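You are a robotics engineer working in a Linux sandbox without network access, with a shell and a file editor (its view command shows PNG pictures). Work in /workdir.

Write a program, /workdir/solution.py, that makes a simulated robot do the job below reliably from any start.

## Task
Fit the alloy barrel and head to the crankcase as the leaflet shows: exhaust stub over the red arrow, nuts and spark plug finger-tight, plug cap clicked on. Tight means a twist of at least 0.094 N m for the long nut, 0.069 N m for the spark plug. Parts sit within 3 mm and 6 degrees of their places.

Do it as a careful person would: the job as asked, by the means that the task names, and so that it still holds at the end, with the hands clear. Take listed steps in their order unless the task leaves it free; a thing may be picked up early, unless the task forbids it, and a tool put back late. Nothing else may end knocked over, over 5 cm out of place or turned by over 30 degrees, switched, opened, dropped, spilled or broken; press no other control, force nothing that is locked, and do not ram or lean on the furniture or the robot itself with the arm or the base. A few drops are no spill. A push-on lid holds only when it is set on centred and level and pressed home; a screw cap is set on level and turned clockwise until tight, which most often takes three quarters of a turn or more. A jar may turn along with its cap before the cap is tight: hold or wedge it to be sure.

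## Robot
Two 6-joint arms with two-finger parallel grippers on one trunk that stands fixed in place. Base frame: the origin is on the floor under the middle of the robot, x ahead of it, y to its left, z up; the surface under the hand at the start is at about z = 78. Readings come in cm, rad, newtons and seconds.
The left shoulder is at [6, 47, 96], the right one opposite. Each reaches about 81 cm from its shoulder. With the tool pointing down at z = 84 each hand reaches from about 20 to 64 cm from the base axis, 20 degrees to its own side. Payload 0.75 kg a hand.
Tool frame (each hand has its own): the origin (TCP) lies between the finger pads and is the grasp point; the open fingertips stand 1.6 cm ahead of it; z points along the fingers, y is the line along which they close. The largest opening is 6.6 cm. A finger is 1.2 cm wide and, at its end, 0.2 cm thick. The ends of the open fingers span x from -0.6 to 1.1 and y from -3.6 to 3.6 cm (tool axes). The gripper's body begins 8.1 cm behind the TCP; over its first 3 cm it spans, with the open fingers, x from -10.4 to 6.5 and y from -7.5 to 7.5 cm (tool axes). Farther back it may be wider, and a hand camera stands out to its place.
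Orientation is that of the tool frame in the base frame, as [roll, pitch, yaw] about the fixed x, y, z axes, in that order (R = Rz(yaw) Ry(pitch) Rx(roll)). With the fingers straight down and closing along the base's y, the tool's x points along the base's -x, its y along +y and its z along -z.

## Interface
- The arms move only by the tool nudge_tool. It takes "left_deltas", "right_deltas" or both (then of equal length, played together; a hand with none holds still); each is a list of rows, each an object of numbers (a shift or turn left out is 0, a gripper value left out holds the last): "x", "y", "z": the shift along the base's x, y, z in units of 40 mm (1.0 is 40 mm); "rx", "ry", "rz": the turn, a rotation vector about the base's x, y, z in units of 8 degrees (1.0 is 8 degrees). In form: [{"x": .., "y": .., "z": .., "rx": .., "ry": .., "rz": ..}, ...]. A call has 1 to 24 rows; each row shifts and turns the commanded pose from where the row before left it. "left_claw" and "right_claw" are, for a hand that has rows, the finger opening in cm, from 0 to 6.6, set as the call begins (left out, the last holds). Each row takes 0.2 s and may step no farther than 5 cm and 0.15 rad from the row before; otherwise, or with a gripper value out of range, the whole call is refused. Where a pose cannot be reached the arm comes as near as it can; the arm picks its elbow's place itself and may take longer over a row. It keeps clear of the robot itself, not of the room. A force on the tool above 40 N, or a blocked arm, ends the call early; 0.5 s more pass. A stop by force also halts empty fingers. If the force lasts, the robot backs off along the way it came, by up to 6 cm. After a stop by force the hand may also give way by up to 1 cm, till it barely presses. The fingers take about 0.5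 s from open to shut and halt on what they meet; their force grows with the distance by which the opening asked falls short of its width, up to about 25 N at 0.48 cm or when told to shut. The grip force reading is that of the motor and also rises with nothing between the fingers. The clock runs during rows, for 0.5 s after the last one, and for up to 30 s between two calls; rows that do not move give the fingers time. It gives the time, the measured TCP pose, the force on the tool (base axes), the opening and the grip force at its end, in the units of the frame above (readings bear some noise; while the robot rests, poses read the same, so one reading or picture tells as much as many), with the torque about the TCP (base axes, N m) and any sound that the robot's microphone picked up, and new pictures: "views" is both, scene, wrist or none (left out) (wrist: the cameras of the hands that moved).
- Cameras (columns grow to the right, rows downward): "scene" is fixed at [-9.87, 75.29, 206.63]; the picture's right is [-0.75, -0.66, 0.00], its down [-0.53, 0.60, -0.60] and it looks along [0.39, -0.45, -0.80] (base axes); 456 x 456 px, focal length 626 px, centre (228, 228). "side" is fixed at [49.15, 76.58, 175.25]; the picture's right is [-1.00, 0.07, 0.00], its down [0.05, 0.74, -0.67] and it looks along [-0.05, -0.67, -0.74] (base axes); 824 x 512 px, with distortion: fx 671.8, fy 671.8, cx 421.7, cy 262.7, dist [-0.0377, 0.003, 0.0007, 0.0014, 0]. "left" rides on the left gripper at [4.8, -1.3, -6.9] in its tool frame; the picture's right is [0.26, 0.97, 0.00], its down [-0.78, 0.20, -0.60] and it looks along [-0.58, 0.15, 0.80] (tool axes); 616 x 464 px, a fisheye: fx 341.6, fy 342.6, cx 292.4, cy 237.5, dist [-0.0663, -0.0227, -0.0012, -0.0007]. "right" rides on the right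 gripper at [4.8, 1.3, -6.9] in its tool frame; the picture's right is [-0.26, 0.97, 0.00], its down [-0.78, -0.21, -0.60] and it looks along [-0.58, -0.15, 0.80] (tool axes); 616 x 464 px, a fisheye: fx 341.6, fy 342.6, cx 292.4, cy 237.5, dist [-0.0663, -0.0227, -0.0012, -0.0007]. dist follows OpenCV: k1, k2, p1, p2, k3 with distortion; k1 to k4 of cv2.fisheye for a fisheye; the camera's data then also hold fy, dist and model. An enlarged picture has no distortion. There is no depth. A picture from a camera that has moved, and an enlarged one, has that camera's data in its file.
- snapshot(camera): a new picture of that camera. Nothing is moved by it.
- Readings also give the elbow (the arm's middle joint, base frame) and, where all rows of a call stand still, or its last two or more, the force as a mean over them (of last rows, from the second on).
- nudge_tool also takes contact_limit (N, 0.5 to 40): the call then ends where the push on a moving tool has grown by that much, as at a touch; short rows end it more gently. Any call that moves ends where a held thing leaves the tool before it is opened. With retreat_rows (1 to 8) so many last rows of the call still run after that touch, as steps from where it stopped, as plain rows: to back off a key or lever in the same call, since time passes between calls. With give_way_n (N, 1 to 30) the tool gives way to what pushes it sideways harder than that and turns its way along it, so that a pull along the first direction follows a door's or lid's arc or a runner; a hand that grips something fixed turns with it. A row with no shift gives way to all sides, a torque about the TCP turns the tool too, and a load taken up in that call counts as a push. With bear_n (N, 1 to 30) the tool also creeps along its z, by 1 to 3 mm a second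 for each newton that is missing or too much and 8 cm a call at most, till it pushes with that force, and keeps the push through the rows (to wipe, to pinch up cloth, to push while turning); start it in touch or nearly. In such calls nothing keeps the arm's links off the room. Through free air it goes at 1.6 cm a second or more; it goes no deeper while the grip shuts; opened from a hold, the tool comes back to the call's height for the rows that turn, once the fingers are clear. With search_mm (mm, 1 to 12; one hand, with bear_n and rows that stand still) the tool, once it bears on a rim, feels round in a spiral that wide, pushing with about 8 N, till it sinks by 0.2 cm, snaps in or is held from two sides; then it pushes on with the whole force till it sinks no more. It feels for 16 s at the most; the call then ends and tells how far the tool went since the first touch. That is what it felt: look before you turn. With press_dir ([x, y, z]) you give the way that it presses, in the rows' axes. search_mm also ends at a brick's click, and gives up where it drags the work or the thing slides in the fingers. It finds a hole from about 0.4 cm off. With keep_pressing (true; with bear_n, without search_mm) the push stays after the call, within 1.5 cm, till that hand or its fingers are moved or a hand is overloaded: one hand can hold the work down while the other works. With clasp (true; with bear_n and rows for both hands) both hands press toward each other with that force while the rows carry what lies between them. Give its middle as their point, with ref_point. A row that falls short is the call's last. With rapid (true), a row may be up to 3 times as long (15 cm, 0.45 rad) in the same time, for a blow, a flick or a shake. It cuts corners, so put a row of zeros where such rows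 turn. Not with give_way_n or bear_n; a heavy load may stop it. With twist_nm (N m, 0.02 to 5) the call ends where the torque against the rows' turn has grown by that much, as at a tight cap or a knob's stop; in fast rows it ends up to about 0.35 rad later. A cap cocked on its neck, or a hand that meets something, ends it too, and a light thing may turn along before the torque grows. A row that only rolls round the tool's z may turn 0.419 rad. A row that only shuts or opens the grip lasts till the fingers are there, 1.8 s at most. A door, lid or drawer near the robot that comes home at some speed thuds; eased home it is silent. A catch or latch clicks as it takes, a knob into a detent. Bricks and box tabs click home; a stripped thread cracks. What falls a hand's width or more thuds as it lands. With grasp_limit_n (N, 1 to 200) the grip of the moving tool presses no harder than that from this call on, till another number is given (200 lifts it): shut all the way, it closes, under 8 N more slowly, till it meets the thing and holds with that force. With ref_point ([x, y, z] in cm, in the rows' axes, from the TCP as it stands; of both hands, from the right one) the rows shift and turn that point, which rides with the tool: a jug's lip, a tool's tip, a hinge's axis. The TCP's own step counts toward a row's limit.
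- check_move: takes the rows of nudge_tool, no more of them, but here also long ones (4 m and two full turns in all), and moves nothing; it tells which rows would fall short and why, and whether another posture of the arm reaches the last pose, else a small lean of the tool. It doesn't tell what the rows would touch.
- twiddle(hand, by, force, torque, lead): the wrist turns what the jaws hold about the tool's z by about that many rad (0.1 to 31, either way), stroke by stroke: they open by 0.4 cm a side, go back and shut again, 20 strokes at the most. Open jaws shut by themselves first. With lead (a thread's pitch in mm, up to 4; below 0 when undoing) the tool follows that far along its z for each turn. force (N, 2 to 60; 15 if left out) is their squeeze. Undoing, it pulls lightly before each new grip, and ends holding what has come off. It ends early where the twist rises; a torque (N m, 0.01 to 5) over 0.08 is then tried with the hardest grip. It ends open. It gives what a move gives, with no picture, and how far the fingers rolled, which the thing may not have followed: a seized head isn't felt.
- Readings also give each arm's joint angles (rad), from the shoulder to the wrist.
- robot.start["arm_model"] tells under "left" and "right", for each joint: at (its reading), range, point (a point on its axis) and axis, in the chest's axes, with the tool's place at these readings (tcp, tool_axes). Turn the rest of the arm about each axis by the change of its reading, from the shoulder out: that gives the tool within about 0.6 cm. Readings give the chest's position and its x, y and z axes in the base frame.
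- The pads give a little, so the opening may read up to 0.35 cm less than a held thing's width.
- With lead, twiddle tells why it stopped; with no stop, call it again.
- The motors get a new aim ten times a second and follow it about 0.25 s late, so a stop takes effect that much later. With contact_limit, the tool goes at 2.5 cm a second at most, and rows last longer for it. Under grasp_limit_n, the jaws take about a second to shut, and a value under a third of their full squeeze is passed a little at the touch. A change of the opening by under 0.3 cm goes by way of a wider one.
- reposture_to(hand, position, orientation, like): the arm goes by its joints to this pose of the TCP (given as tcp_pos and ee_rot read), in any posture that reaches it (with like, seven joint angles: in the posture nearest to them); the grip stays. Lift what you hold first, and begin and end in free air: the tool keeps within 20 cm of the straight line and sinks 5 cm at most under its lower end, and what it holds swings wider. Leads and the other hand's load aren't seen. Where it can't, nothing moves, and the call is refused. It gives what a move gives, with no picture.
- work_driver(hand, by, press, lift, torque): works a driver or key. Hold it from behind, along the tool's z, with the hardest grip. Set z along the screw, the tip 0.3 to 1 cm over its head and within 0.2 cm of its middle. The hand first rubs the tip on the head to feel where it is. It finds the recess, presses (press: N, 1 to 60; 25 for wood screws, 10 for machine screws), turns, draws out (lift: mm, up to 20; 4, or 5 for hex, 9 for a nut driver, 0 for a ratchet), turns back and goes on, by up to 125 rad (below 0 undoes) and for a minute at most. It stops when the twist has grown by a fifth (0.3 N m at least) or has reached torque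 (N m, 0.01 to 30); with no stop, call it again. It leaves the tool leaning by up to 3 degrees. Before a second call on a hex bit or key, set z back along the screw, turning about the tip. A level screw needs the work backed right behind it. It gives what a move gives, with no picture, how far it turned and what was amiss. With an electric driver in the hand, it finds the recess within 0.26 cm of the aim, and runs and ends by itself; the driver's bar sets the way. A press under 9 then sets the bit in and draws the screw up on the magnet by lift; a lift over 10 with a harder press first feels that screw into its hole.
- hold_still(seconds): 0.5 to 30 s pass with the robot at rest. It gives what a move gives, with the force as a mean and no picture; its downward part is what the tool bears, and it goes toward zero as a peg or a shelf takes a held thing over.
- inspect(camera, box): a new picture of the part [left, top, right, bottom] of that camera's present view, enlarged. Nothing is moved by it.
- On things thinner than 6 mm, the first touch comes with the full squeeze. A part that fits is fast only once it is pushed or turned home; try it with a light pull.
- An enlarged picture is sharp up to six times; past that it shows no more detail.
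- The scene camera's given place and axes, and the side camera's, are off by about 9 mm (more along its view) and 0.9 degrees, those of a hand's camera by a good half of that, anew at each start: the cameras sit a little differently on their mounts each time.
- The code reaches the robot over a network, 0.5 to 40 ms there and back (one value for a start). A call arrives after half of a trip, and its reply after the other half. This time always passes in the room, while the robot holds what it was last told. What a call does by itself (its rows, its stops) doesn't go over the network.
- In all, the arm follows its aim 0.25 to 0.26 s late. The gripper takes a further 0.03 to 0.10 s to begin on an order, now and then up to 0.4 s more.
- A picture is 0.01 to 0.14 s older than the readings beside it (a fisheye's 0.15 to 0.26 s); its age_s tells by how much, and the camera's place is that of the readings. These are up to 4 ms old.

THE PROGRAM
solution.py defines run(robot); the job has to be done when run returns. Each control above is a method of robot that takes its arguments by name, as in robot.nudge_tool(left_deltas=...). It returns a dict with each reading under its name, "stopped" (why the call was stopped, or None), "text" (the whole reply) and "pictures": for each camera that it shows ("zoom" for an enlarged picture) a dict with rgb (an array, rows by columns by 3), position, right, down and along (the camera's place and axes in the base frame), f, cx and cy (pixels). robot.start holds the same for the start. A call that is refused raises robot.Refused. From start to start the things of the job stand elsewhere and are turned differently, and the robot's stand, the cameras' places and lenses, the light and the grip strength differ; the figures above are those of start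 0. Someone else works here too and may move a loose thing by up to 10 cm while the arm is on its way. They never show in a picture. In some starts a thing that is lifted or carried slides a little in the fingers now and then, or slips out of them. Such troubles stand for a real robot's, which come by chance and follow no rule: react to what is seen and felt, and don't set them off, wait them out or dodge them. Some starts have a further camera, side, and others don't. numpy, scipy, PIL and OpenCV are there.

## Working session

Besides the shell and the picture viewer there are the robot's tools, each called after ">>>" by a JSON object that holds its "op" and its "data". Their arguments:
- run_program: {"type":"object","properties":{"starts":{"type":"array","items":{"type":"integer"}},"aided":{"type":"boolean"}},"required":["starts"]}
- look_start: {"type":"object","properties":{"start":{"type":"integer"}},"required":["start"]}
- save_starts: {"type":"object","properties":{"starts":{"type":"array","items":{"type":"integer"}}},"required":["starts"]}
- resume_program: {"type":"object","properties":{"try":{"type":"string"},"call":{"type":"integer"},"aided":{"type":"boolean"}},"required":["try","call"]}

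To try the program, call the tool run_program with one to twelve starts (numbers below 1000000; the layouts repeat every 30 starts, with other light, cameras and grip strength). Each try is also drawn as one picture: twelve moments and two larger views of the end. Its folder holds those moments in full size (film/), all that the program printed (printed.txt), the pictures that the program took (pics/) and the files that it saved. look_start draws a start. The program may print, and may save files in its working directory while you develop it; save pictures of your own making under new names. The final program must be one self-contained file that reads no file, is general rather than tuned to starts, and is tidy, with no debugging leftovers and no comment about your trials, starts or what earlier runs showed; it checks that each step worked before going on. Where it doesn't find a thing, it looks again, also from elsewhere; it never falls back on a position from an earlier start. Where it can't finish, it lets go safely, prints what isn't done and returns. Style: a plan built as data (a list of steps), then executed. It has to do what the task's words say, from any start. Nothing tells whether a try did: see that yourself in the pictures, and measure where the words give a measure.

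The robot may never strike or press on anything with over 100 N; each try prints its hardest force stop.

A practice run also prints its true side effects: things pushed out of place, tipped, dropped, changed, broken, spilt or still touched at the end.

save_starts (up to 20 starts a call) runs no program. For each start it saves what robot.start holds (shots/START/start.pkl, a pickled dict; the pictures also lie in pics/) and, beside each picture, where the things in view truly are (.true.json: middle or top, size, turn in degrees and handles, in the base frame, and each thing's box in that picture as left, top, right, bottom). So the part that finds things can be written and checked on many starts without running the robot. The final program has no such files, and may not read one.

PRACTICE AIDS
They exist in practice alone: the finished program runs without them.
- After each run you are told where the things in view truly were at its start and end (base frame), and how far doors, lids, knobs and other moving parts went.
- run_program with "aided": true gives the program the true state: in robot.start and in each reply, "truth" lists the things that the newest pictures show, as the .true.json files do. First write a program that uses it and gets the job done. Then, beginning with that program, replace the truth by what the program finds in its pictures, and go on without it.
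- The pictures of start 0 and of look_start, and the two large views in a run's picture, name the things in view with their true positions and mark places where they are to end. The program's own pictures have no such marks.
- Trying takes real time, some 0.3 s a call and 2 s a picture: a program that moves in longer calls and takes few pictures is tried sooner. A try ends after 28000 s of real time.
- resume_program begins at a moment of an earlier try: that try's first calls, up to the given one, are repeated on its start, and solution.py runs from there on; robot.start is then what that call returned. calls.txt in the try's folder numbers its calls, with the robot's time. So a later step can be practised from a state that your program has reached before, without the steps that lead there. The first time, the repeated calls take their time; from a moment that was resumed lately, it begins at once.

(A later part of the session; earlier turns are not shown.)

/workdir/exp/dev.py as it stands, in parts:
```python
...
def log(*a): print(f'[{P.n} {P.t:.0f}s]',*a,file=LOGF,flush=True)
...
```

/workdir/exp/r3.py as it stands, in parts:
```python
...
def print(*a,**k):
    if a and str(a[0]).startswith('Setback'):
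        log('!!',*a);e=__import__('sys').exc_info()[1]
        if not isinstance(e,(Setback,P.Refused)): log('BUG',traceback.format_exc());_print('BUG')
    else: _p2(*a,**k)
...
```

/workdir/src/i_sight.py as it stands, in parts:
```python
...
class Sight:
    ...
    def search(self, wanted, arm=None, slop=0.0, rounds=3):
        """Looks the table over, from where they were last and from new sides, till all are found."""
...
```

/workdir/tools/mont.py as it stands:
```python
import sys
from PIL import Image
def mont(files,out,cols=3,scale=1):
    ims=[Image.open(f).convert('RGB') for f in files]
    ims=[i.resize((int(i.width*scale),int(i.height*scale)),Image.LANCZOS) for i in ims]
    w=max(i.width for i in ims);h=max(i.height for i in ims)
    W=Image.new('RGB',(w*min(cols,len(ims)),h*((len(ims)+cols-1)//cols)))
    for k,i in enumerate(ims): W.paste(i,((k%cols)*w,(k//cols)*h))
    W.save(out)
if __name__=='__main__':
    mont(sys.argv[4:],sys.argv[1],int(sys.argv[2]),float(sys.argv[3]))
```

>>> {"op": "run_program", "data": {"starts": [600,603,608,611,612,613,615,616,620,625,628,629], "aided": true}}

```text
start 600: the program ran to its end; ended at 1386 s after 983 calls; force stops 0; side effects: te barrel on the floor; picture: runs/055_start600/film.png
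truly, at the start (base frame, cm): crankcase middle [59.0, -11.0, 89.2], turned -90.0 degrees; base gasket middle [46.2, 6.5, 80.1], turned -84.0 degrees; alloy barrel middle [58.2, -27.4, 83.2], turned -105.0 degrees; copper head gasket middle [60.0, 6.0, 80.0], turned -98.0 degrees; cylinder head middle [42.5, -37.3, 80.7], turned -2.0 degrees; long nut middle [38.0, -14.2, 79.5], turned 158.0 degrees; long nut middle [39.1, -3.6, 78.7], turned 32.0 degrees; long nut middle [64.3, 13.9, 80.7], turned 166.0 degrees; long nut middle [68.4, -13.2, 79.5], turned 88.0 degrees; spark plug middle [55.1, 20.2, 82.4], turned 76.0 degrees; plug cap middle [45.2, 16.5, 81.7], turned -70.0 degrees; engine parts board middle [54.0, -11.0, 79.3], turned -90.0 degrees
truly, at the end (base frame, cm): crankcase middle [50.3, -32.5, 89.2], turned -96.0 degrees; base gasket middle [50.3, -32.4, 90.1], turned 174.0 degrees; alloy barrel middle [-78.6, -185.2, 5.4], turned -49.0 degrees; copper head gasket middle [60.0, 5.9, 80.0], turned -98.0 degrees; cylinder head middle [55.1, -50.0, 79.5], turned -105.0 degrees; long nut middle [38.0, -14.2, 79.5], turned 158.0 degrees; long nut middle [39.1, -3.6, 78.7], turned 32.0 degrees; long nut middle [64.3, 13.8, 80.7], turned 166.0 degrees; long nut middle [68.4, -13.2, 79.5], turned 88.0 degrees; spark plug middle [55.1, 20.1, 82.4], turned 76.0 degrees; plug cap middle [45.2, 16.4, 81.7], turned -70.0 degrees; engine parts board middle [53.9, -11.1, 79.3], turned -90.0 degrees
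truly, parts that move: vice jaw slides from 0 (shut) to 80 (open) mm: 0 at the start, 0 to 0 on the way, 0 at the end; vice screw bar turns from 0 (shut) to 200 (open) degrees: 0 at the start, 0 to 0 on the way, 0 at the end
FAILED 4 fit the barrel

start 603: the program ran to its end; ended at 1832 s after 1321 calls; force stops 0; side effects: none; picture: runs/055_start603/film.png
truly, at the start (base frame, cm): crankcase middle [54.0, 4.0, 89.2], turned -90.0 degrees; base gasket middle [41.2, 21.5, 80.1], turned -84.0 degrees; alloy barrel middle [60.5, -18.3, 83.2], turned 141.0 degrees; copper head gasket middle [55.0, 21.0, 80.0], turned -98.0 degrees; cylinder head middle [39.3, -23.5, 80.7], turned -78.0 degrees; long nut middle [43.6, 30.5, 80.7], turned 32.0 degrees; long nut middle [56.2, -6.5, 80.7], turned -78.0 degrees; long nut middle [36.3, -5.9, 80.7], turned -154.0 degrees; long nut middle [33.6, 26.2, 79.5], turned 46.0 degrees; spark plug middle [40.5, 39.5, 81.2], turned 37.0 degrees; plug cap middle [54.5, 28.7, 81.7], turned 158.0 degrees; engine parts board middle [49.0, 4.0, 79.3], turned -90.0 degrees
truly, at the end (base frame, cm): crankcase middle [41.8, -18.9, 89.2], turned 17.0 degrees; base gasket middle [41.9, -19.0, 90.1], turned -73.0 degrees; alloy barrel middle [42.1, -19.6, 92.9], turned 18.0 degrees; copper head gasket middle [42.0, -18.9, 97.0], turned -163.0 degrees; cylinder head middle [41.8, -18.9, 98.5], turned 16.0 degrees; long nut middle [45.3, -20.8, 99.7], turned -87.0 degrees; long nut middle [40.0, -22.4, 99.7], turned 95.0 degrees; long nut middle [43.7, -15.4, 99.7], turned -141.0 degrees; long nut middle [38.3, -17.1, 99.7], turned 162.0 degrees; spark plug middle [41.8, -18.9, 100.8], turned 179.0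 degrees; plug cap middle [41.8, -18.9, 103.3], turned -79.0 degrees; vice jaw middle [32.0, -59.0, 85.0], slid to 0.0 (shut 0.0, open 8.0); vice screw bar middle [24.5, -59.0, 82.6], turned to 0.0 degrees (shut 0.0, open 200.0)
truly, parts that move: vice jaw slides from 0 (shut) to 80 (open) mm: 0 at the start, 0 to 0 on the way, 0 at the end; vice screw bar turns from 0 (shut) to 200 (open) degrees: 0 at the start, 0 to 0 on the way, 0 at the end; top spares chest drawer slides from 0 (shut) to 315 (open) mm: 0 at the start, 0 to 0 on the way, 0 at the end

start 608: the program ran to its end; ended at 2086 s after 1435 calls; force stops 0; side effects: none; picture: runs/055_start608/film.png
truly, at the start (base frame, cm): crankcase middle [54.0, 4.0, 89.2], turned -90.0 degrees; base gasket middle [41.2, 21.5, 80.1], turned -84.0 degrees; alloy barrel middle [59.5, -23.4, 83.2], turned -22.0 degrees; copper head gasket middle [55.0, 21.0, 80.0], turned -98.0 degrees; cylinder head middle [39.0, -18.5, 80.7], turned -50.0 degrees; long nut middle [32.9, 8.9, 79.5], turned 107.0 degrees; long nut middle [44.9, 13.0, 80.7], turned -178.0 degrees; long nut middle [60.9, 13.5, 80.7], turned -87.0 degrees; long nut middle [41.4, -7.4, 80.7], turned -54.0 degrees; spark plug middle [58.0, 29.1, 82.4], turned 115.0 degrees; plug cap middle [32.9, 20.0, 80.5], turned -26.0 degrees; parts scale tare button middle [59.9, 74.5, 79.9], slid to -0.0 (shut 0.0, open 0.2); engine parts board middle [49.0, 4.0, 79.3], turned -90.0 degrees; parts scale middle [68.5, 80.0, 78.9], turned -90.0 degrees
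truly, at the end (base frame, cm): crankcase middle [41.7, -19.2, 89.2], turned 14.0 degrees; base gasket middle [41.8, -19.3, 90.1], turned -77.0 degrees; alloy barrel middle [41.9, -19.8, 92.9], turned 14.0 degrees; copper head gasket middle [41.7, -19.2, 97.0], turned 104.0 degrees; cylinder head middle [63.6, -36.2, 79.7], turned -173.0 degrees; long nut middle [32.9, 8.9, 79.5], turned 107.0 degrees; long nut middle [44.9, 12.9, 80.7], turned -178.0 degrees; long nut middle [60.9, 13.4, 80.7], turned -87.0 degrees; long nut middle [52.5, -30.7, 79.5], turned -115.0 degrees; spark plug middle [58.0, 29.0, 82.4], turned 115.0 degrees; plug cap middle [32.9, 20.0, 80.5], turned -26.0 degrees; vice jaw middle [32.0, -59.0, 85.0], slid to 0.0 (shut 0.0, open 8.0); rag middle [70.8, -50.2, 78.3], its own corners [[59.8, -40.4, 78.4], [60.6, -60.6, 78.3], [81.1, -59.8, 78.3], [80.3, -39.4, 78.4]], 100% lying open; vice screw bar middle [24.5, -59.0, 82.6], turned to 0.0 degrees (shut 0.0, open 200.0); funnel middle [89.0, -63.0, 84.2], turned -90.0 degrees
truly, parts that move: parts scale tare button slides from 0 (shut) to 2 (open) mm: -0 at the start, -0 to -0 on the way, -0 at the end; vice jaw slides from 0 (shut) to 80 (open) mm: 0 at the start, 0 to 0 on the way, 0 at the end; vice screw bar turns from 0 (shut) to 200 (open) degrees: 0 at the start, 0 to 0 on the way, 0 at the end
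FAILED 6 fit the head

start 611: the program ran to its end; ended at 793 s after 607 calls; force stops 0; side effects: none; picture: runs/055_start611/film.png
truly, at the start (base frame, cm): crankcase middle [48.6, -8.1, 89.2], turned -91.0 degrees; base gasket middle [35.9, 9.5, 80.1], turned -85.0 degrees; alloy barrel middle [56.7, -28.6, 83.2], turned 0.0 degrees; copper head gasket middle [49.7, 8.9, 80.0], turned -99.0 degrees; cylinder head middle [36.3, -37.3, 80.7], turned 92.0 degrees; long nut middle [31.5, 19.8, 80.7], turned -100.0 degrees; long nut middle [44.9, -27.6, 80.7], turned -177.0 degrees; long nut middle [27.4, -2.8, 79.5], turned 180.0 degrees; long nut middle [37.1, -6.6, 80.7], turned -60.0 degrees; spark plug middle [54.3, 29.5, 81.2], turned 165.0 degrees; plug cap middle [38.5, 29.3, 80.5], turned -178.0 degrees; engine parts board middle [43.6, -8.1, 79.3], turned -91.0 degrees
truly, at the end (base frame, cm): crankcase middle [45.6, -22.9, 89.2], turned -59.0 degrees; base gasket middle [45.6, -23.0, 90.1], turned -148.0 degrees; alloy barrel middle [45.0, -23.2, 92.9], turned -58.0 degrees; copper head gasket middle [45.6, -22.9, 97.0], turned 32.0 degrees; cylinder head middle [35.3, -33.7, 80.7], turned 106.0 degrees; long nut middle [31.5, 19.8, 80.7], turned -100.0 degrees; long nut middle [49.3, -41.4, 78.6], turned 39.0 degrees; long nut middle [27.4, -2.8, 79.5], turned 180.0 degrees; long nut middle [55.2, -46.3, 79.5], turned 179.0 degrees; spark plug middle [54.3, 29.5, 81.2], turned 165.0 degrees; plug cap middle [38.5, 29.3, 80.5], turned -178.0 degrees; vice jaw middle [26.9, -69.0, 85.0], slid to 0.0 (shut 0.0, open 8.0); vice screw bar middle [19.5, -69.0, 82.6], turned to 0.0 degrees (shut 0.0, open 200.0)
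truly, parts that move: vice jaw slides from 0 (shut) to 80 (open) mm: 0 at the start, 0 to 0 on the way, 0 at the end; vice screw bar turns from 0 (shut) to 200 (open) degrees: 0 at the start, 0 to 0 on the way, 0 at the end
FAILED 6 fit the head

start 612: the program ran to its end; ended at 2431 s after 1951 calls; force stops 0; side effects: none; picture: runs/055_start612/film.png
truly, at the start (base frame, cm): crankcase middle [54.0, -11.0, 89.2], turned -90.0 degrees; base gasket middle [41.2, 6.5, 80.1], turned -84.0 degrees; alloy barrel middle [61.2, -33.7, 83.2], turned 122.0 degrees; copper head gasket middle [55.0, 6.0, 80.0], turned -98.0 degrees; cylinder head middle [44.3, -37.0, 80.7], turned 4.0 degrees; long nut middle [34.4, -13.3, 79.5], turned 93.0 degrees; long nut middle [45.0, -17.0, 80.7], turned -4.0 degrees; long nut middle [37.5, -7.1, 80.7], turned 36.0 degrees; long nut middle [32.5, -5.0, 79.5], turned -179.0 degrees; spark plug middle [48.9, 23.1, 81.2], turned 135.0 degrees; plug cap middle [39.5, 17.1, 81.7], turned -82.0 degrees; engine parts board middle [49.0, -11.0, 79.3], turned -90.0 degrees
truly, at the end (base frame, cm): crankcase middle [48.2, -27.2, 89.2], turned -62.0 degrees; base gasket middle [48.3, -27.2, 90.1], turned -62.0 degrees; alloy barrel middle [47.6, -27.6, 92.9], turned -63.0 degrees; copper head gasket middle [48.2, -27.1, 97.0], turned 27.0 degrees; cylinder head middle [48.4, -27.2, 98.5], turned -62.0 degrees; long nut middle [49.2, -28.8, 98.9], turned -61.0 degrees; long nut middle [47.0, -31.0, 99.7], turned 23.0 degrees; long nut middle [47.9, -25.3, 99.6], turned -28.0 degrees; long nut middle [44.4, -26.1, 99.7], turned -91.0 degrees; spark plug middle [48.4, -27.2, 100.8], turned 176.0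 degrees; plug cap middle [48.4, -27.2, 103.3], turned 48.0 degrees
truly, parts that move: vice jaw slides from 0 (shut) to 80 (open) mm: 0 at the start, 0 to 0 on the way, 0 at the end; vice screw bar turns from 0 (shut) to 200 (open) degrees: 0 at the start, 0 to 0 on the way, 0 at the end; parts scale tare button slides from 0 (shut) to 2 (open) mm: -0 at the start, -0 to -0 on the way, -0 at the end; top spares chest drawer slides from 0 (shut) to 315 (open) mm: 0 at the start, 0 to 0 on the way, 0 at the end
FAILED 7 run a long nut down
FAILED 9 run a long nut down

start 613: the program ran to its end; ended at 1264 s after 872 calls; force stops 0; side effects: none; picture: runs/055_start613/film.png
truly, at the start (base frame, cm): crankcase middle [54.0, 4.0, 89.2], turned -90.0 degrees; base gasket middle [41.2, 21.5, 80.1], turned -84.0 degrees; alloy barrel middle [59.3, -15.8, 83.2], turned 126.0 degrees; copper head gasket middle [55.0, 21.0, 80.0], turned -98.0 degrees; cylinder head middle [40.6, -25.4, 80.7], turned -15.0 degrees; long nut middle [50.3, 29.7, 80.7], turned 1.0 degrees; long nut middle [33.3, -11.9, 79.5], turned 59.0 degrees; long nut middle [38.4, 31.8, 80.7], turned -25.0 degrees; long nut middle [36.7, -2.2, 80.7], turned 21.0 degrees; spark plug middle [59.6, 29.0, 82.4], turned 71.0 degrees; plug cap middle [59.1, 32.9, 81.7], turned 144.0 degrees; parts scale tare button middle [59.9, 74.5, 79.9], slid to -0.0 (shut 0.0, open 0.2); engine parts board middle [49.0, 4.0, 79.3], turned -90.0 degrees
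truly, at the end (base frame, cm): crankcase middle [54.0, 4.0, 89.2], turned -90.0 degrees; base gasket middle [41.2, 21.5, 80.1], turned -84.0 degrees; alloy barrel middle [44.2, -45.9, 82.0], turned 16.0 degrees; copper head gasket middle [55.0, 21.0, 80.0], turned -98.0 degrees; cylinder head middle [41.6, -37.7, 83.7], turned -111.0 degrees; long nut middle [50.3, 29.7, 80.7], turned 1.0 degrees; long nut middle [33.3, -11.9, 79.5], turned 59.0 degrees; long nut middle [38.4, 31.8, 80.7], turned -25.0 degrees; long nut middle [36.7, -2.2, 80.7], turned 20.0 degrees; spark plug middle [59.6, 29.0, 82.4], turned 71.0 degrees; plug cap middle [59.1, 32.9, 81.7], turned 144.0 degrees; vice jaw middle [32.0, -59.0, 85.0], slid to 0.0 (shut 0.0, open 8.0); rag middle [70.8, -50.2, 78.3], its own corners [[59.7, -40.2, 78.3], [60.6, -60.6, 78.3], [81.1, -59.8, 78.3], [80.3, -39.4, 78.4]], 100% lying open; vice screw bar middle [24.5, -59.0, 82.6], turned to 0.0 degrees (shut 0.0, open 200.0)
truly, parts that move: parts scale tare button slides from 0 (shut) to 2 (open) mm: -0 at the start, -0 to -0 on the way, -0 at the end; vice jaw slides from 0 (shut) to 80 (open) mm: 0 at the start, 0 to 0 on the way, 0 at the end; vice screw bar turns from 0 (shut) to 200 (open) degrees: 0 at the start, 0 to 0 on the way, 0 at the end
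FAILED 2 draw the crankcase within reach

start 615: the program ran to its end; ended at 1785 s after 1353 calls; force stops 0; side effects: none; picture: runs/055_start615/film.png
truly, at the start (base frame, cm): crankcase middle [57.1, -10.3, 89.2], turned -69.0 degrees; base gasket middle [46.2, 6.5, 80.1], turned -84.0 degrees; alloy barrel middle [61.7, -39.8, 83.2], turned -12.0 degrees; copper head gasket middle [60.0, 6.0, 80.0], turned -98.0 degrees; cylinder head middle [44.4, -40.4, 80.7], turned -20.0 degrees; long nut middle [42.7, 22.2, 79.5], turned 137.0 degrees; long nut middle [45.8, 15.2, 80.7], turned 79.0 degrees; long nut middle [60.6, -22.5, 80.7], turned -80.0 degrees; long nut middle [38.8, 2.8, 79.5], turned 89.0 degrees; spark plug middle [52.1, 23.0, 81.2], turned 50.0 degrees; plug cap middle [63.9, 23.6, 79.0], turned 4.0 degrees; engine parts board middle [54.0, -11.0, 79.3], turned -90.0 degrees
truly, at the end (base frame, cm): crankcase middle [49.8, -32.9, 89.2], turned -90.0 degrees; base gasket middle [49.8, -32.9, 90.1], turned 180.0 degrees; alloy barrel middle [49.1, -32.9, 92.9], turned -91.0 degrees; copper head gasket middle [49.8, -32.9, 97.0], turned 90.0 degrees; cylinder head middle [49.8, -32.9, 98.5], turned -91.0 degrees; long nut middle [47.0, -35.6, 99.8], turned 139.0 degrees; long nut middle [52.6, -30.1, 99.7], turned 23.0 degrees; long nut middle [52.6, -35.7, 99.7], turned 78.0 degrees; long nut middle [47.0, -30.0, 99.7], turned 146.0 degrees; spark plug middle [49.8, -32.9, 100.8], turned -62.0 degrees; plug cap middle [49.8, -32.9, 103.3], turned -47.0 degrees
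truly, parts that move: vice jaw slides from 0 (shut) to 80 (open) mm: 0 at the start, 0 to 0 on the way, 0 at the end; vice screw bar turns from 0 (shut) to 200 (open) degrees: 0 at the start, 0 to 0 on the way, 0 at the end; parts scale tare button slides from 0 (shut) to 2 (open) mm: -0 at the start, -0 to -0 on the way, -0 at the end; top spares chest drawer slides from 0 (shut) to 315 (open) mm: 0 at the start, 0 to 0 on the way, 0 at the end

start 616: the program ran to its end; ended at 1870 s after 1415 calls; force stops 0; side effects: none; picture: runs/055_start616/film.png
truly, at the start (base frame, cm): crankcase middle [53.6, 1.4, 89.2], turned -90.0 degrees; base gasket middle [40.9, 18.9, 80.1], turned -84.0 degrees; alloy barrel middle [55.2, -26.3, 83.2], turned -90.0 degrees; copper head gasket middle [54.7, 18.4, 80.0], turned -98.0 degrees; cylinder head middle [41.3, -18.6, 80.7], turned -85.0 degrees; long nut middle [54.8, -8.5, 80.7], turned -125.0 degrees; long nut middle [36.5, -1.3, 80.7], turned 107.0 degrees; long nut middle [35.8, 29.9, 80.7], turned 78.0 degrees; long nut middle [43.0, -10.2, 80.7], turned -170.0 degrees; spark plug middle [41.8, 4.3, 82.4], turned -87.0 degrees; plug cap middle [40.2, 37.9, 80.5], turned 34.0 degrees; engine parts board middle [48.6, 1.4, 79.3], turned -90.0 degrees
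truly, at the end (base frame, cm): crankcase middle [42.1, -19.4, 89.2], turned -2.0 degrees; base gasket middle [42.1, -19.4, 90.1], turned 179.0 degrees; alloy barrel middle [42.1, -20.0, 92.9], turned -2.0 degrees; copper head gasket middle [42.1, -19.3, 97.0], turned -2.0 degrees; cylinder head middle [42.1, -19.4, 98.5], turned -1.0 degrees; long nut middle [39.3, -22.1, 99.7], turned 156.0 degrees; long nut middle [39.4, -16.5, 99.7], turned 101.0 degrees; long nut middle [44.8, -22.2, 99.7], turned 91.0 degrees; long nut middle [45.0, -16.7, 99.7], turned 157.0 degrees; spark plug middle [42.1, -19.4, 100.8], turned -121.0 degrees; plug cap middle [42.1, -19.4, 103.3], turned -127.0 degrees; vice jaw middle [32.0, -59.0, 85.0], slid to 0.0 (shut 0.0, open 8.0); vice screw bar middle [24.5, -59.0, 82.6], turned to 0.0 degrees (shut 0.0, open 200.0)
truly, parts that move: vice jaw slides from 0 (shut) to 80 (open) mm: 0 at the start, 0 to 0 on the way, 0 at the end; vice screw bar turns from 0 (shut) to 200 (open) degrees: 0 at the start, 0 to 0 on the way, 0 at the end; top spares chest drawer slides from 0 (shut) to 315 (open) mm: 0 at the start, 0 to 0 on the way, 0 at the end

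start 620: the program ran to its end; ended at 1718 s after 1279 calls; force stops 0; side effects: none; picture: runs/055_start620/film.png
truly, at the start (base frame, cm): crankcase middle [54.0, -1.0, 89.2], turned -90.0 degrees; base gasket middle [41.2, 16.5, 80.1], turned -84.0 degrees; alloy barrel middle [61.6, -28.4, 83.2], turned 150.0 degrees; copper head gasket middle [55.0, 16.0, 80.0], turned -98.0 degrees; cylinder head middle [41.8, -21.0, 80.7], turned -85.0 degrees; long nut middle [32.8, -3.7, 79.5], turned -95.0 degrees; long nut middle [34.0, 27.3, 79.5], turned -105.0 degrees; long nut middle [44.3, -11.2, 80.7], turned 14.0 degrees; long nut middle [64.5, -14.9, 79.5], turned -36.0 degrees; spark plug middle [44.3, 2.8, 82.4], turned 59.0 degrees; plug cap middle [49.6, 29.7, 81.7], turned 45.0 degrees; engine parts board middle [49.0, -1.0, 79.3], turned -90.0 degrees
truly, at the end (base frame, cm): crankcase middle [43.8, -20.5, 89.2], turned -4.0 degrees; base gasket middle [43.8, -20.6, 90.1], turned -94.0 degrees; alloy barrel middle [43.8, -21.2, 92.9], turned -4.0 degrees; copper head gasket middle [43.8, -20.5, 97.0], turned -94.0 degrees; cylinder head middle [43.7, -20.6, 98.5], turned -5.0 degrees; long nut middle [41.2, -17.6, 99.7], turned -84.0 degrees; long nut middle [46.4, -23.5, 99.7], turned 147.0 degrees; long nut middle [46.8, -18.0, 99.7], turned 153.0 degrees; long nut middle [40.8, -23.1, 99.7], turned -114.0 degrees; spark plug middle [43.7, -20.6, 100.8], turned -66.0 degrees; plug cap middle [43.7, -20.6, 103.3], turned -120.0 degrees; vice jaw middle [32.0, -64.0, 85.0], slid to 0.0 (shut 0.0, open 8.0); vice screw bar middle [24.5, -64.0, 82.6], turned to 0.0 degrees (shut 0.0, open 200.0)
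truly, parts that move: vice jaw slides from 0 (shut) to 80 (open) mm: 0 at the start, 0 to 0 on the way, 0 at the end; vice screw bar turns from 0 (shut) to 200 (open) degrees: 0 at the start, 0 to 0 on the way, 0 at the end; top spares chest drawer slides from 0 (shut) to 315 (open) mm: 0 at the start, 0 to 0 on the way, 0 at the end

start 625: the program ran to its end; ended at 2035 s after 1535 calls; force stops 0; side effects: none; picture: runs/055_start625/film.png
truly, at the start (base frame, cm): crankcase middle [59.0, -11.0, 89.2], turned -90.0 degrees; base gasket middle [46.2, 6.5, 80.1], turned -84.0 degrees; alloy barrel middle [61.6, -36.9, 83.2], turned -26.0 degrees; copper head gasket middle [60.0, 6.0, 80.0], turned -98.0 degrees; cylinder head middle [42.9, -28.8, 80.7], turned -82.0 degrees; long nut middle [65.8, 14.5, 80.7], turned -29.0 degrees; long nut middle [54.3, 14.9, 80.7], turned -146.0 degrees; long nut middle [56.1, -20.9, 80.7], turned -60.0 degrees; long nut middle [42.1, -4.2, 80.7], turned -69.0 degrees; spark plug middle [38.6, 3.6, 81.2], turned 104.0 degrees; plug cap middle [60.9, 14.3, 81.7], turned 47.0 degrees; engine parts board middle [54.0, -11.0, 79.3], turned -90.0 degrees; parts scale tare button middle [64.9, 59.5, 79.9], slid to -0.0 (shut 0.0, open 0.2); parts scale middle [73.5, 65.0, 78.9], turned -90.0 degrees
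truly, at the end (base frame, cm): crankcase middle [47.2, -30.6, 89.2], turned -8.0 degrees; base gasket middle [47.2, -30.6, 90.1], turned -98.0 degrees; alloy barrel middle [47.2, -31.3, 92.9], turned -8.0 degrees; copper head gasket middle [47.2, -30.6, 97.0], turned -8.0 degrees; cylinder head middle [47.2, -30.6, 98.5], turned -9.0 degrees; long nut middle [49.6, -33.8, 99.7], turned 16.0 degrees; long nut middle [44.9, -27.4, 99.7], turned 86.0 degrees; long nut middle [44.0, -33.0, 99.7], turned 20.0 degrees; long nut middle [50.4, -28.3, 99.7], turned 22.0 degrees; spark plug middle [47.2, -30.6, 100.8], turned 50.0 degrees; plug cap middle [47.2, -30.6, 103.3], turned 162.0 degrees
truly, parts that move: parts scale tare button slides from 0 (shut) to 2 (open) mm: -0 at the start, -0 to -0 on the way, -0 at the end; vice jaw slides from 0 (shut) to 80 (open) mm: 0 at the start, 0 to 0 on the way, 0 at the end; vice screw bar turns from 0 (shut) to 200 (open) degrees: 0 at the start, 0 to 0 on the way, 0 at the end

start 628: the program ran to its end; ended at 1769 s after 1286 calls; force stops 0; side effects: none; picture: runs/055_start628/film.png
truly, at the start (base frame, cm): crankcase middle [54.0, -16.0, 89.2], turned -90.0 degrees; base gasket middle [41.2, 1.5, 80.1], turned -84.0 degrees; alloy barrel middle [57.8, -36.3, 83.2], turned -78.0 degrees; copper head gasket middle [55.0, 1.0, 80.0], turned -98.0 degrees; cylinder head middle [41.6, -43.3, 80.7], turned 86.0 degrees; long nut middle [33.4, 10.9, 79.5], turned 144.0 degrees; long nut middle [38.0, -11.3, 80.7], turned -128.0 degrees; long nut middle [41.7, -24.1, 80.7], turned 134.0 degrees; long nut middle [63.9, -23.2, 79.5], turned 102.0 degrees; spark plug middle [56.2, 16.0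, 81.2], turned 163.0 degrees; plug cap middle [49.4, 20.3, 80.5], turned 16.0 degrees; engine parts board middle [49.0, -16.0, 79.3], turned -90.0 degrees
truly, at the end (base frame, cm): crankcase middle [50.8, -32.7, 89.2], turned -48.0 degrees; base gasket middle [50.8, -32.7, 90.1], turned -139.0 degrees; alloy barrel middle [50.3, -33.1, 92.9], turned -49.0 degrees; copper head gasket middle [50.7, -32.8, 97.0], turned -48.0 degrees; cylinder head middle [50.8, -32.7, 98.5], turned 133.0 degrees; long nut middle [50.6, -36.6, 99.7], turned 10.0 degrees; long nut middle [46.8, -32.5, 99.7], turned -69.0 degrees; long nut middle [54.7, -32.9, 99.7], turned 54.0 degrees; long nut middle [51.0, -28.7, 99.7], turned -100.0 degrees; spark plug middle [50.8, -32.7, 100.8], turned 50.0 degrees; plug cap middle [50.8, -32.7, 103.3], turned 7.0 degrees; engine parts board middle [48.9, -16.1, 79.3], turned -90.0 degrees
truly, parts that move: vice jaw slides from 0 (shut) to 80 (open) mm: 0 at the start, 0 to 0 on the way, 0 at the end; vice screw bar turns from 0 (shut) to 200 (open) degrees: 0 at the start, 0 to 0 on the way, 0 at the end; parts scale tare button slides from 0 (shut) to 2 (open) mm: -0 at the start, -0 to -0 on the way, -0 at the end; top spares chest drawer slides from 0 (shut) to 315 (open) mm: 0 at the start, 0 to 0 on the way, 0 at the end

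start 629: the program ran to its end; ended at 997 s after 655 calls; force stops 0; side effects: none; picture: runs/055_start629/film.png
truly, at the start (base frame, cm): crankcase middle [49.0, -6.0, 89.2], turned -90.0 degrees; base gasket middle [36.2, 11.5, 80.1], turned -84.0 degrees; alloy barrel middle [55.7, -28.1, 83.2], turned 59.0 degrees; copper head gasket middle [50.0, 11.0, 80.0], turned -98.0 degrees; cylinder head middle [35.1, -34.4, 80.7], turned 112.0 degrees; long nut middle [33.7, -11.7, 80.7], turned -169.0 degrees; long nut middle [49.7, 27.6, 79.5], turned -103.0 degrees; long nut middle [27.5, 3.1, 79.5], turned 37.0 degrees; long nut middle [28.3, 14.7, 79.5], turned 35.0 degrees; spark plug middle [37.9, 24.0, 82.4], turned 170.0 degrees; plug cap middle [53.7, 27.8, 80.5], turned 120.0 degrees; engine parts board middle [44.0, -6.0, 79.3], turned -90.0 degrees; engine leaflet middle [69.0, 16.9, 91.3], turned -91.0 degrees
truly, at the end (base frame, cm): crankcase middle [49.0, -6.0, 89.2], turned -90.0 degrees; base gasket middle [36.2, 11.5, 80.1], turned -84.0 degrees; alloy barrel middle [40.9, -52.0, 82.0], turned 4.0 degrees; copper head gasket middle [50.0, 11.0, 80.0], turned -98.0 degrees; cylinder head middle [59.9, -48.3, 79.7], turned 94.0 degrees; long nut middle [33.7, -11.7, 80.7], turned -169.0 degrees; long nut middle [49.7, 27.6, 79.5], turned -103.0 degrees; long nut middle [27.5, 3.1, 79.5], turned 37.0 degrees; long nut middle [28.3, 14.7, 79.5], turned 35.0 degrees; spark plug middle [37.9, 24.0, 82.4], turned 170.0 degrees; plug cap middle [53.7, 27.8, 80.5], turned 120.0 degrees; engine parts board middle [44.0, -6.0, 79.3], turned -90.0 degrees; engine leaflet middle [69.0, 16.9, 91.3], turned -91.0 degrees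; vice jaw middle [27.0, -69.0, 85.0], slid to 0.0 (shut 0.0, open 8.0)
truly, parts that move: vice jaw slides from 0 (shut) to 80 (open) mm: 0 at the start, 0 to 0 on the way, 0 at the end; vice screw bar turns from 0 (shut) to 200 (open) degrees: 0 at the start, 0 to 0 on the way, 0 at the end; parts scale tare button slides from 0 (shut) to 2 (open) mm: -0 at the start, -0 to -0 on the way, -0 at the end
FAILED 2 draw the crankcase within reach
```

```bash
cd /workdir; cat > /tmp/b.py <<'E'
import glob,re
for f in sorted(glob.glob('runs/055*/log.txt')):
    L=open(f).read().split('\n');o=[]
    for i,l in enumerate(L):
        m=re.search(r'^\[(\d+) .*DROP ([a-z ]+) \[\s*(\S+)\s+(\S+)\s+(\S+)\s*\]',l)
        if m:
            j=next((j for j in range(i+1,len(L)) if 'PICK' in L[j] or 'FAILED' in L[j] or 'STEP' in L[j]),len(L)-1)
            k=next((j for j in range(i+1,len(L)) if 'FAILED' in L[j] or 'STEP' in L[j]),len(L)-1)
            sb=sum('Setback' in x for x in L[i:k])-1
            p=re.search(r'PICK.*? \[\s*(\S+)\s+(\S+)\s+(\S+)\s*\] y\S+ t(\d+)',L[j])
            o.append(f"{m[2].split()[-1]}@{m[1]}({float(m[3]):.0f},{float(m[4]):.0f},{float(m[5]):.0f})>"+(f"({float(p[1]):.0f},{float(p[2]):.0f},{float(p[3]):.0f})t{p[4]}" if p else '-')+f" +{int(L[j][1:].split()[0])-int(m[1]) if L[j] else ''} s{sb}"+(' FAIL' if 'FAILED' in L[k] else ''))
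    print(f[14:17],'; '.join(o))
E
python3 /tmp/b.py; for s in 608 611 613 629; do echo == $s; n=$(grep -n "DROP" runs/055_start$s/log.txt | tail -1 | cut -d: -f1); sed -n "$n,\$p" runs/055_start$s/log.txt | grep "Setback\|PICK\|examine.*True" | cut -c1-190 | head -9;  sed -n "$n,\$p" runs/055_start$s/log.txt | grep "examine. . cyl\|examine . cyl" | tail -1 | cut -c1-190; done
```

```text
600 barrel@420(43,-54,91)>- +563 s3 FAIL
603 head@211(45,-34,91)>(45,-33,79)t0 +11 s0; gasket@436(42,20,84)>(42,20,80)t7 +13 s0; nut@828(42,7,84)>(42,6,81)t0 +14 s0; plug@1083(41,33,88)>(41,29,80)t95 +14 s0; cap@1231(51,11,85)>(51,11,82)t0 +14 s0
608 barrel@162(47,-41,88)>(39,-18,81)t0 +11 s1; nut@220(47,-15,88)>(47,-15,81)t0 +12 s0; gasket@414(42,19,85)>(42,19,80)t6 +13 s2; gasket@671(41,-13,104)>(39,-8,80)t6 +22 s0; head@745(51,-34,103)>- +690 s3 FAIL
611 barrel@192(58,-34,88)>(59,-34,83)t19 +11 s1; nut@252(47,-40,83)>(37,-6,81)t0 +12 s0; gasket@391(42,-4,97)>(42,-4,79)t0 +11 s2; gasket@515(45,1,83)>(45,1,79)t0 +13 s0; head@580(35,-34,98)>- +27 s3 FAIL
612 nut@208(51,-33,89)>(53,-30,80)t90 +12 s0; gasket@374(46,-4,94)>(46,-4,79)t0 +11 s0; barrel@452(47,-39,106)>(49,-39,84)t17 +21 s0; nut@669(49,-28,107)>- +681 s3 FAIL; nut@1452(48,-22,104)>(48,-24,101)t6 +15 s3 FAIL; plug@1672(45,4,88)>(46,-3,80)t95 +13 s0; cap@1845(40,8,85)>(40,8,82)t0 +14 s0
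613 head@204(49,-37,97)>- +668 s3 FAIL
615 head@220(47,-44,85)>(47,-44,81)t8 +11 s0; gasket@544(49,-4,84)>(50,-4,79)t4 +13 s0; nut@729(52,-16,85)>(52,-16,81)t0 +16 s0; nut@862(48,-14,94)>(48,-14,81)t0 +12 s0; nut@959(45,12,86)>(46,11,80)t90 +15 s1; plug@1117(46,1,86)>(51,3,80)t95 +14 s0; cap@1297(48,-18,102)>(48,-19,82)t0 +12 s0
616 gasket@458(44,-4,97)>(44,-4,80)t5 +11 s0; gasket@564(54,16,84)>(53,16,80)t7 +13 s0; nut@723(47,-37,89)>(47,-37,80)t0 +12 s0; nut@826(45,-30,105)>(54,-32,79)t90 +19 s0; nut@1053(44,11,84)>(47,13,80)t90 +14 s0; cap@1321(40,-13,109)>(37,-9,81)t90 +19 s0
620 nut@304(43,-39,83)>(54,-1,89)t0 +12 s0; gasket@458(43,11,84)>(43,11,80)t6 +13 s0; gasket@602(42,-1,84)>(42,-1,80)t7 +12 s0; nut@922(44,4,85)>(42,2,80)t90 +13 s0; plug@1049(48,-26,111)>(58,-50,79)t95 +19 s0; cap@1185(50,26,86)>(50,26,82)t0 +15 s0
625 gasket@442(59,7,87)>(59,7,80)t0 +13 s0; nut@671(62,-40,92)>(69,-36,80)t0 +12 s0; nut@847(43,-22,103)>(44,-20,80)t90 +19 s0; nut@1022(46,-22,105)>(46,-22,81)t0 +19 s0; plug@1237(59,-41,87)>(55,-38,81)t70 +15 s0; cap@1416(46,-3,85)>(47,-6,80)t90 +14 s0
628 barrel@170(41,-57,87)>(41,-44,81)t0 +11 s2; nut@238(56,-41,84)>(56,-41,81)t0 +12 s0; gasket@479(52,-31,103)>(52,-31,99)t0 +80 s0; nut@634(53,-34,104)>(58,-41,80)t90 +19 s0; plug@1047(48,2,87)>(48,2,82)t0 +17 s0; cap@1186(46,6,88)>(47,6,82)t0 +14 s0
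629 barrel@172(43,-51,86)>(36,-34,81)t0 +11 s3 FAIL; head@197(48,-47,93)>- +458 s2 FAIL
== 608
[747 971s] !! Setback in 'fit the head': d
[976 1314s] !! Setback in 'fit the head': the cylinder head is nowhere to be seen
[1211 1700s] !! Setback in 'fit the head': the cylinder head is nowhere to be seen
[1435 2086s] !! Setback in 'fit the head': the cylinder head is nowhere to be seen
[1424 2071s]    examine r cylinder head m0.25 n126 False [ 64.54 -36.41  79.57] y97.2 t1.1 | true [63.6, -36.2, 79.7] y-173.0 t178 z[78.0, 81.4]
== 611
[582 758s] !! Setback in 'fit the head': d
[591 769s]    examine r cylinder head m0.90 n401 True [ 35.32 -33.6   80.58] y105.9 t0.3 | true [35.3, -33.7, 80.7] y106.0 t0 z[79.2, 82.2]
[591 769s] !! Setback in 'fit the head': neither hand can get at the cylinder head
[599 781s]    examine r cylinder head m0.92 n434 True [ 35.3  -33.58  80.51] y106.0 t0.9 | true [35.3, -33.7, 80.7] y106.0 t0 z[79.2, 82.2]
[599 781s] !! Setback in 'fit the head': neither hand can get at the cylinder head
[607 793s]    examine r cylinder head m0.97 n491 True [ 35.26 -33.59  80.68] y106.0 t0.1 | true [35.3, -33.7, 80.7] y106.0 t0 z[79.2, 82.2]
[607 793s] !! Setback in 'fit the head': neither hand can get at the cylinder head
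[607 793s]    examine r cylinder head m0.97 n491 True [ 35.26 -33.59  80.68] y106.0 t0.1 | true [35.3, -33.7, 80.7] y106.0 t0 z[79.2, 82.2]
== 613
[206 304s] !! Setback in 'draw the crankcase within reach': d
[425 624s] !! Setback in 'draw the crankcase within reach': the cylinder head is nowhere to be seen
[659 977s] !! Setback in 'draw the crankcase within reach': the cylinder head is nowhere to be seen
[872 1264s] !! Setback in 'draw the crankcase within reach': the cylinder head is nowhere to be seen
[845 1228s]    examine r cylinder head m0.67 n64 False [ 44.23 -43.44  79.4 ] y95.6 t26.0 | true [41.6, -37.7, 83.7] y-111.0 t73 z[76.9, 90.5]
== 629
[199 302s] !! Setback in 'draw the crankcase within reach': d
[426 646s] !! Setback in 'draw the crankcase within reach': the cylinder head is nowhere to be seen
[655 997s] !! Setback in 'draw the crankcase within reach': the cylinder head is nowhere to be seen
[647 987s]    examine r cylinder head m0.25 n130 False [ 61.47 -48.33  79.51] y5.3 t1.2 | true [59.9, -48.3, 79.7] y94.0 t177 z[77.9, 81.5]
```

```bash
cd /workdir; export OMP_NUM_THREADS=1 OPENBLAS_NUM_THREADS=1; L=runs/055_start612/log.txt; awk -F'[][ ]' '$2>=669 && $2<=1350' $L | grep "Setback\|PICK\|true .4[89].*98" | cut -c1-180 | head -14; echo; awk -F'[][ ]' '$2>=1452 && $2<=1600' $L | grep "Setback\|PICK\|examine\|refit r long\|FAILED" | cut -c1-180 | head -14; python3 tools/mont.py pics/m.png 4 0.5 $(awk -F'[][ ]' '$2>=669 && $2<=1350' $L | grep "examine.*true .4[89].*98" | sed -n '1p;3p' | awk -F'[][ ]' '{printf "runs/055_start612/o_%04d.jpg ",$2}') runs/055_start608/o_1424.jpg runs/055_start613/o_0845.jpg
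```

```text
[671 860s] !! Setback in 'run a long nut down': d
[678 866s]    refit r long nut m0.53 n72  d [ 0.31  0.07 -0.43] [9.2 6.7 7.5] [ 52.08 -28.41  99.27] y-55.2 t11.4 | true [49.8, -28.4, 99.9] y24.0 t35 z[98.1, 101.7] 
[699 889s] !! Setback in 'run a long nut down': the long nut is not on its thread
[706 898s]    refit r long nut m0.48 n83 BAD d [-1.24 -1.88  1.52] [ 4.6 -6.1 25.9] [ 50.55 -30.34 101.22] y-36.7 t7.6 | true [49.2, -28.8, 100.0] y6.0 t38 z[98.2, 101.8] 
[709 904s]    refit r long nut m0.35 n58 BAD d [-0.62  0.57  0.22] [ 4.9 -3.9 39.2] [ 51.17 -27.89  99.92] y-23.3 t6.1 | true [49.2, -28.8, 100.0] y6.0 t38 z[98.2, 101.8] 
[712 906s]    refit r long nut m0.29 n51 BAD d [-0.16  0.6   0.54] [4.7 0.4 3.4] [ 51.63 -27.86 100.24] y-59.1 t4.7 | true [49.2, -28.8, 100.0] y6.0 t38 z[98.2, 101.8] 
[808 1013s]    examine r long nut m0.82 n120 True [ 48.58 -28.96 100.32] y79.1 t38.8 | true [49.2, -28.8, 100.0] y6.0 t38 z[98.2, 101.8]
[809 1013s]    examine r long nut m0.31 n60 False [ 43.27 -14.42  99.84] y101.4 t50.6 | true [49.2, -28.8, 100.0] y6.0 t38 z[98.2, 101.8]
[812 1017s]    examine r long nut m0.89 n18 False [ 50.   -28.52  97.55] y71.6 t90.0 | true [49.2, -28.8, 100.0] y6.0 t38 z[98.2, 101.8]
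[815 1020s]    examine r long nut m0.42 n79 False [ 41.6  -13.38 101.31] y150.8 t113.8 | true [49.2, -28.8, 100.0] y6.0 t38 z[98.2, 101.8]
[1040 1278s] !! Setback in 'run a long nut down': the long nut is nowhere to be seen
[1046 1284s]    refit r long nut m0.48 n77 BAD d [-0.97  0.35  0.83] [-0.8 15.3 -9.5] [ 50.82 -28.1  100.53] y-72.8 t15.3 | true [49.2, -28.8, 100.0] y6.0 t38 z[98.2, 101.8] 
[1049 1287s]    refit r long nut m0.34 n57 BAD d [-1.03  0.24  0.3 ] [-4.5 -3.7  0.9] [ 50.76 -28.21 100.  ] y-61.9 t5.8 | true [49.2, -28.8, 100.0] y6.0 t38 z[98.2, 101.8] 
[1052 1289s]    refit r long nut m0.32 n61 BAD d [-1.38 -0.39  2.18] [-0.9 -0.6  8.6] [ 50.41 -28.84 101.88] y-54.1 t1.1 | true [49.2, -28.8, 100.0] y6.0 t38 z[98.2, 101.8] 

[1454 1785s] !! Setback in 'run a long nut down': d
[1461 1791s]    refit r long nut m-0.30 n0 BAD d [0. 0. 0.] [0. 0. 0.] [ 49.13 -23.54  99.7 ] y-62.6 t0.0 | true [49.2, -28.8, 100.0] y5.0 t37 z[98.2, 101.8] 
[1464 1798s]    refit r long nut m0.39 n74 BAD d [-0.95 -0.69  1.82] [ -2.4  -4.9 -11.2] [ 48.18 -24.23 101.52] y-74.0 t5.4 | true [44.4, -26.0, 99.7] y-91.0 t0 z[98.2, 101.2] 
[1467 1800s]    refit r long nut m0.51 n90  d [-1.06 -0.94  0.85] [-3.9 -5.3 -5.9] [ 48.07 -24.48 100.55] y-68.7 t6.5 | true [44.4, -26.0, 99.7] y-91.0 t0 z[98.2, 101.2] 
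[1467 1800s]  PICK right long nut [ 48.07 -24.48 100.55] y-68.7 t6.5 lean 7 use 2 cost 0.0
[1471 1804s]    refit r long nut m0.45 n51 BAD d [-0.29  0.32  1.22] [-6.7 -7.6  9.5] [ 47.78 -24.16 101.77] y-59.9 t16.6 | true [44.4, -26.0, 99.7] y-91.0 t0 z[98.2, 101.2] 
[1471 1804s] !! Setback in 'run a long nut down': the long nut is not where it was
[1477 1810s]    refit r long nut m0.67 n49  d [-0.52  0.85  1.22] [-1.  -4.3 19.2] [ 48.69 -22.63 100.92] y-43.5 t4.4 | true [44.4, -26.0, 99.7] y-91.0 t0 z[98.2, 101.2] 
[1477 1810s]  PICK right long nut [ 48.69 -22.63 100.92] y-43.5 t4.4 lean 4 use 2 cost 0.0
[1480 1818s]    refit r long nut m0.44 n82 BAD d [-1.2   0.04  0.88] [ 0.1  3.4 15.6] [ 47.5 -22.6 101.8] y-27.8 t1.0 | true [44.4, -26.0, 99.7] y-91.0 t0 z[98.2, 101.2] 
[1480 1818s] !! Setback in 'run a long nut down': the long nut is not where it was
[1486 1822s]    refit r long nut m-0.30 n0 BAD d [0. 0. 0.] [0. 0. 0.] [ 49.14 -23.54  99.7 ] y-62.4 t0.0 | true [49.2, -28.8, 100.0] y5.0 t37 z[98.2, 101.8] 
[1489 1829s]    refit r long nut m0.42 n78 BAD d [-0.33 -1.02  1.84] [ -0.8   5.4 -14.5] [ 48.81 -24.56 101.54] y-76.9 t5.4 | true [49.2, -28.8, 100.0] y5.0 t37 z[98.2, 101.8] 
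[1492 1832s]    refit r long nut m0.47 n80 BAD d [-0.87 -0.86  0.25] [-10.1  -0.7 -14.5] [ 48.28 -24.41  99.95] y-76.7 t10.1 | true [44.4, -26.0, 99.7] y-91.0 t0 z[98.2, 101.2] 
```

View /workdir/pics/m.png

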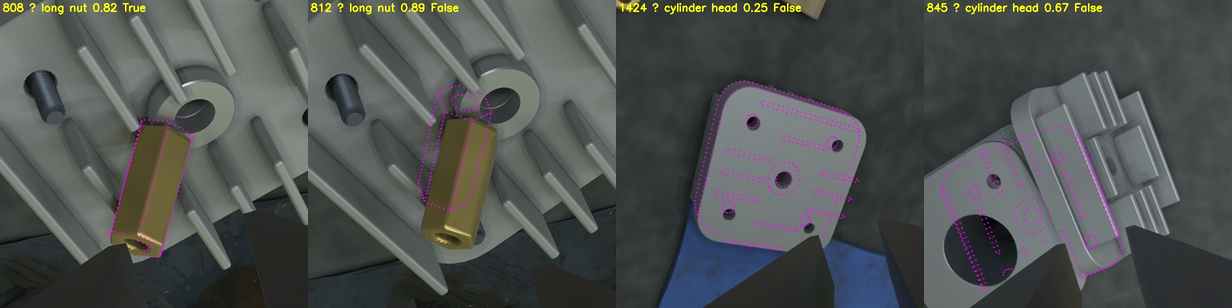

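```bash
cd /workdir && cp keep/solution_053.py solution.py && diff -r src keep/src_053 && echo same && wc -l src/*.py solution.py && ls
```

```text
same
   231 src/a_geom.py
   335 src/b_arm.py
   163 src/c_fit.py
   149 src/d_shapes.py
   119 src/e_kinds.py
    74 src/f_calibrate.py
   234 src/g_scene.py
   182 src/h_recognise.py
   354 src/i_sight.py
   429 src/j_hands.py
   306 src/k_job.py
  2596 solution.py
  5172 total
exp
keep
pics
resume.txt
runs
shots
solution.py
src
start0
tools
```

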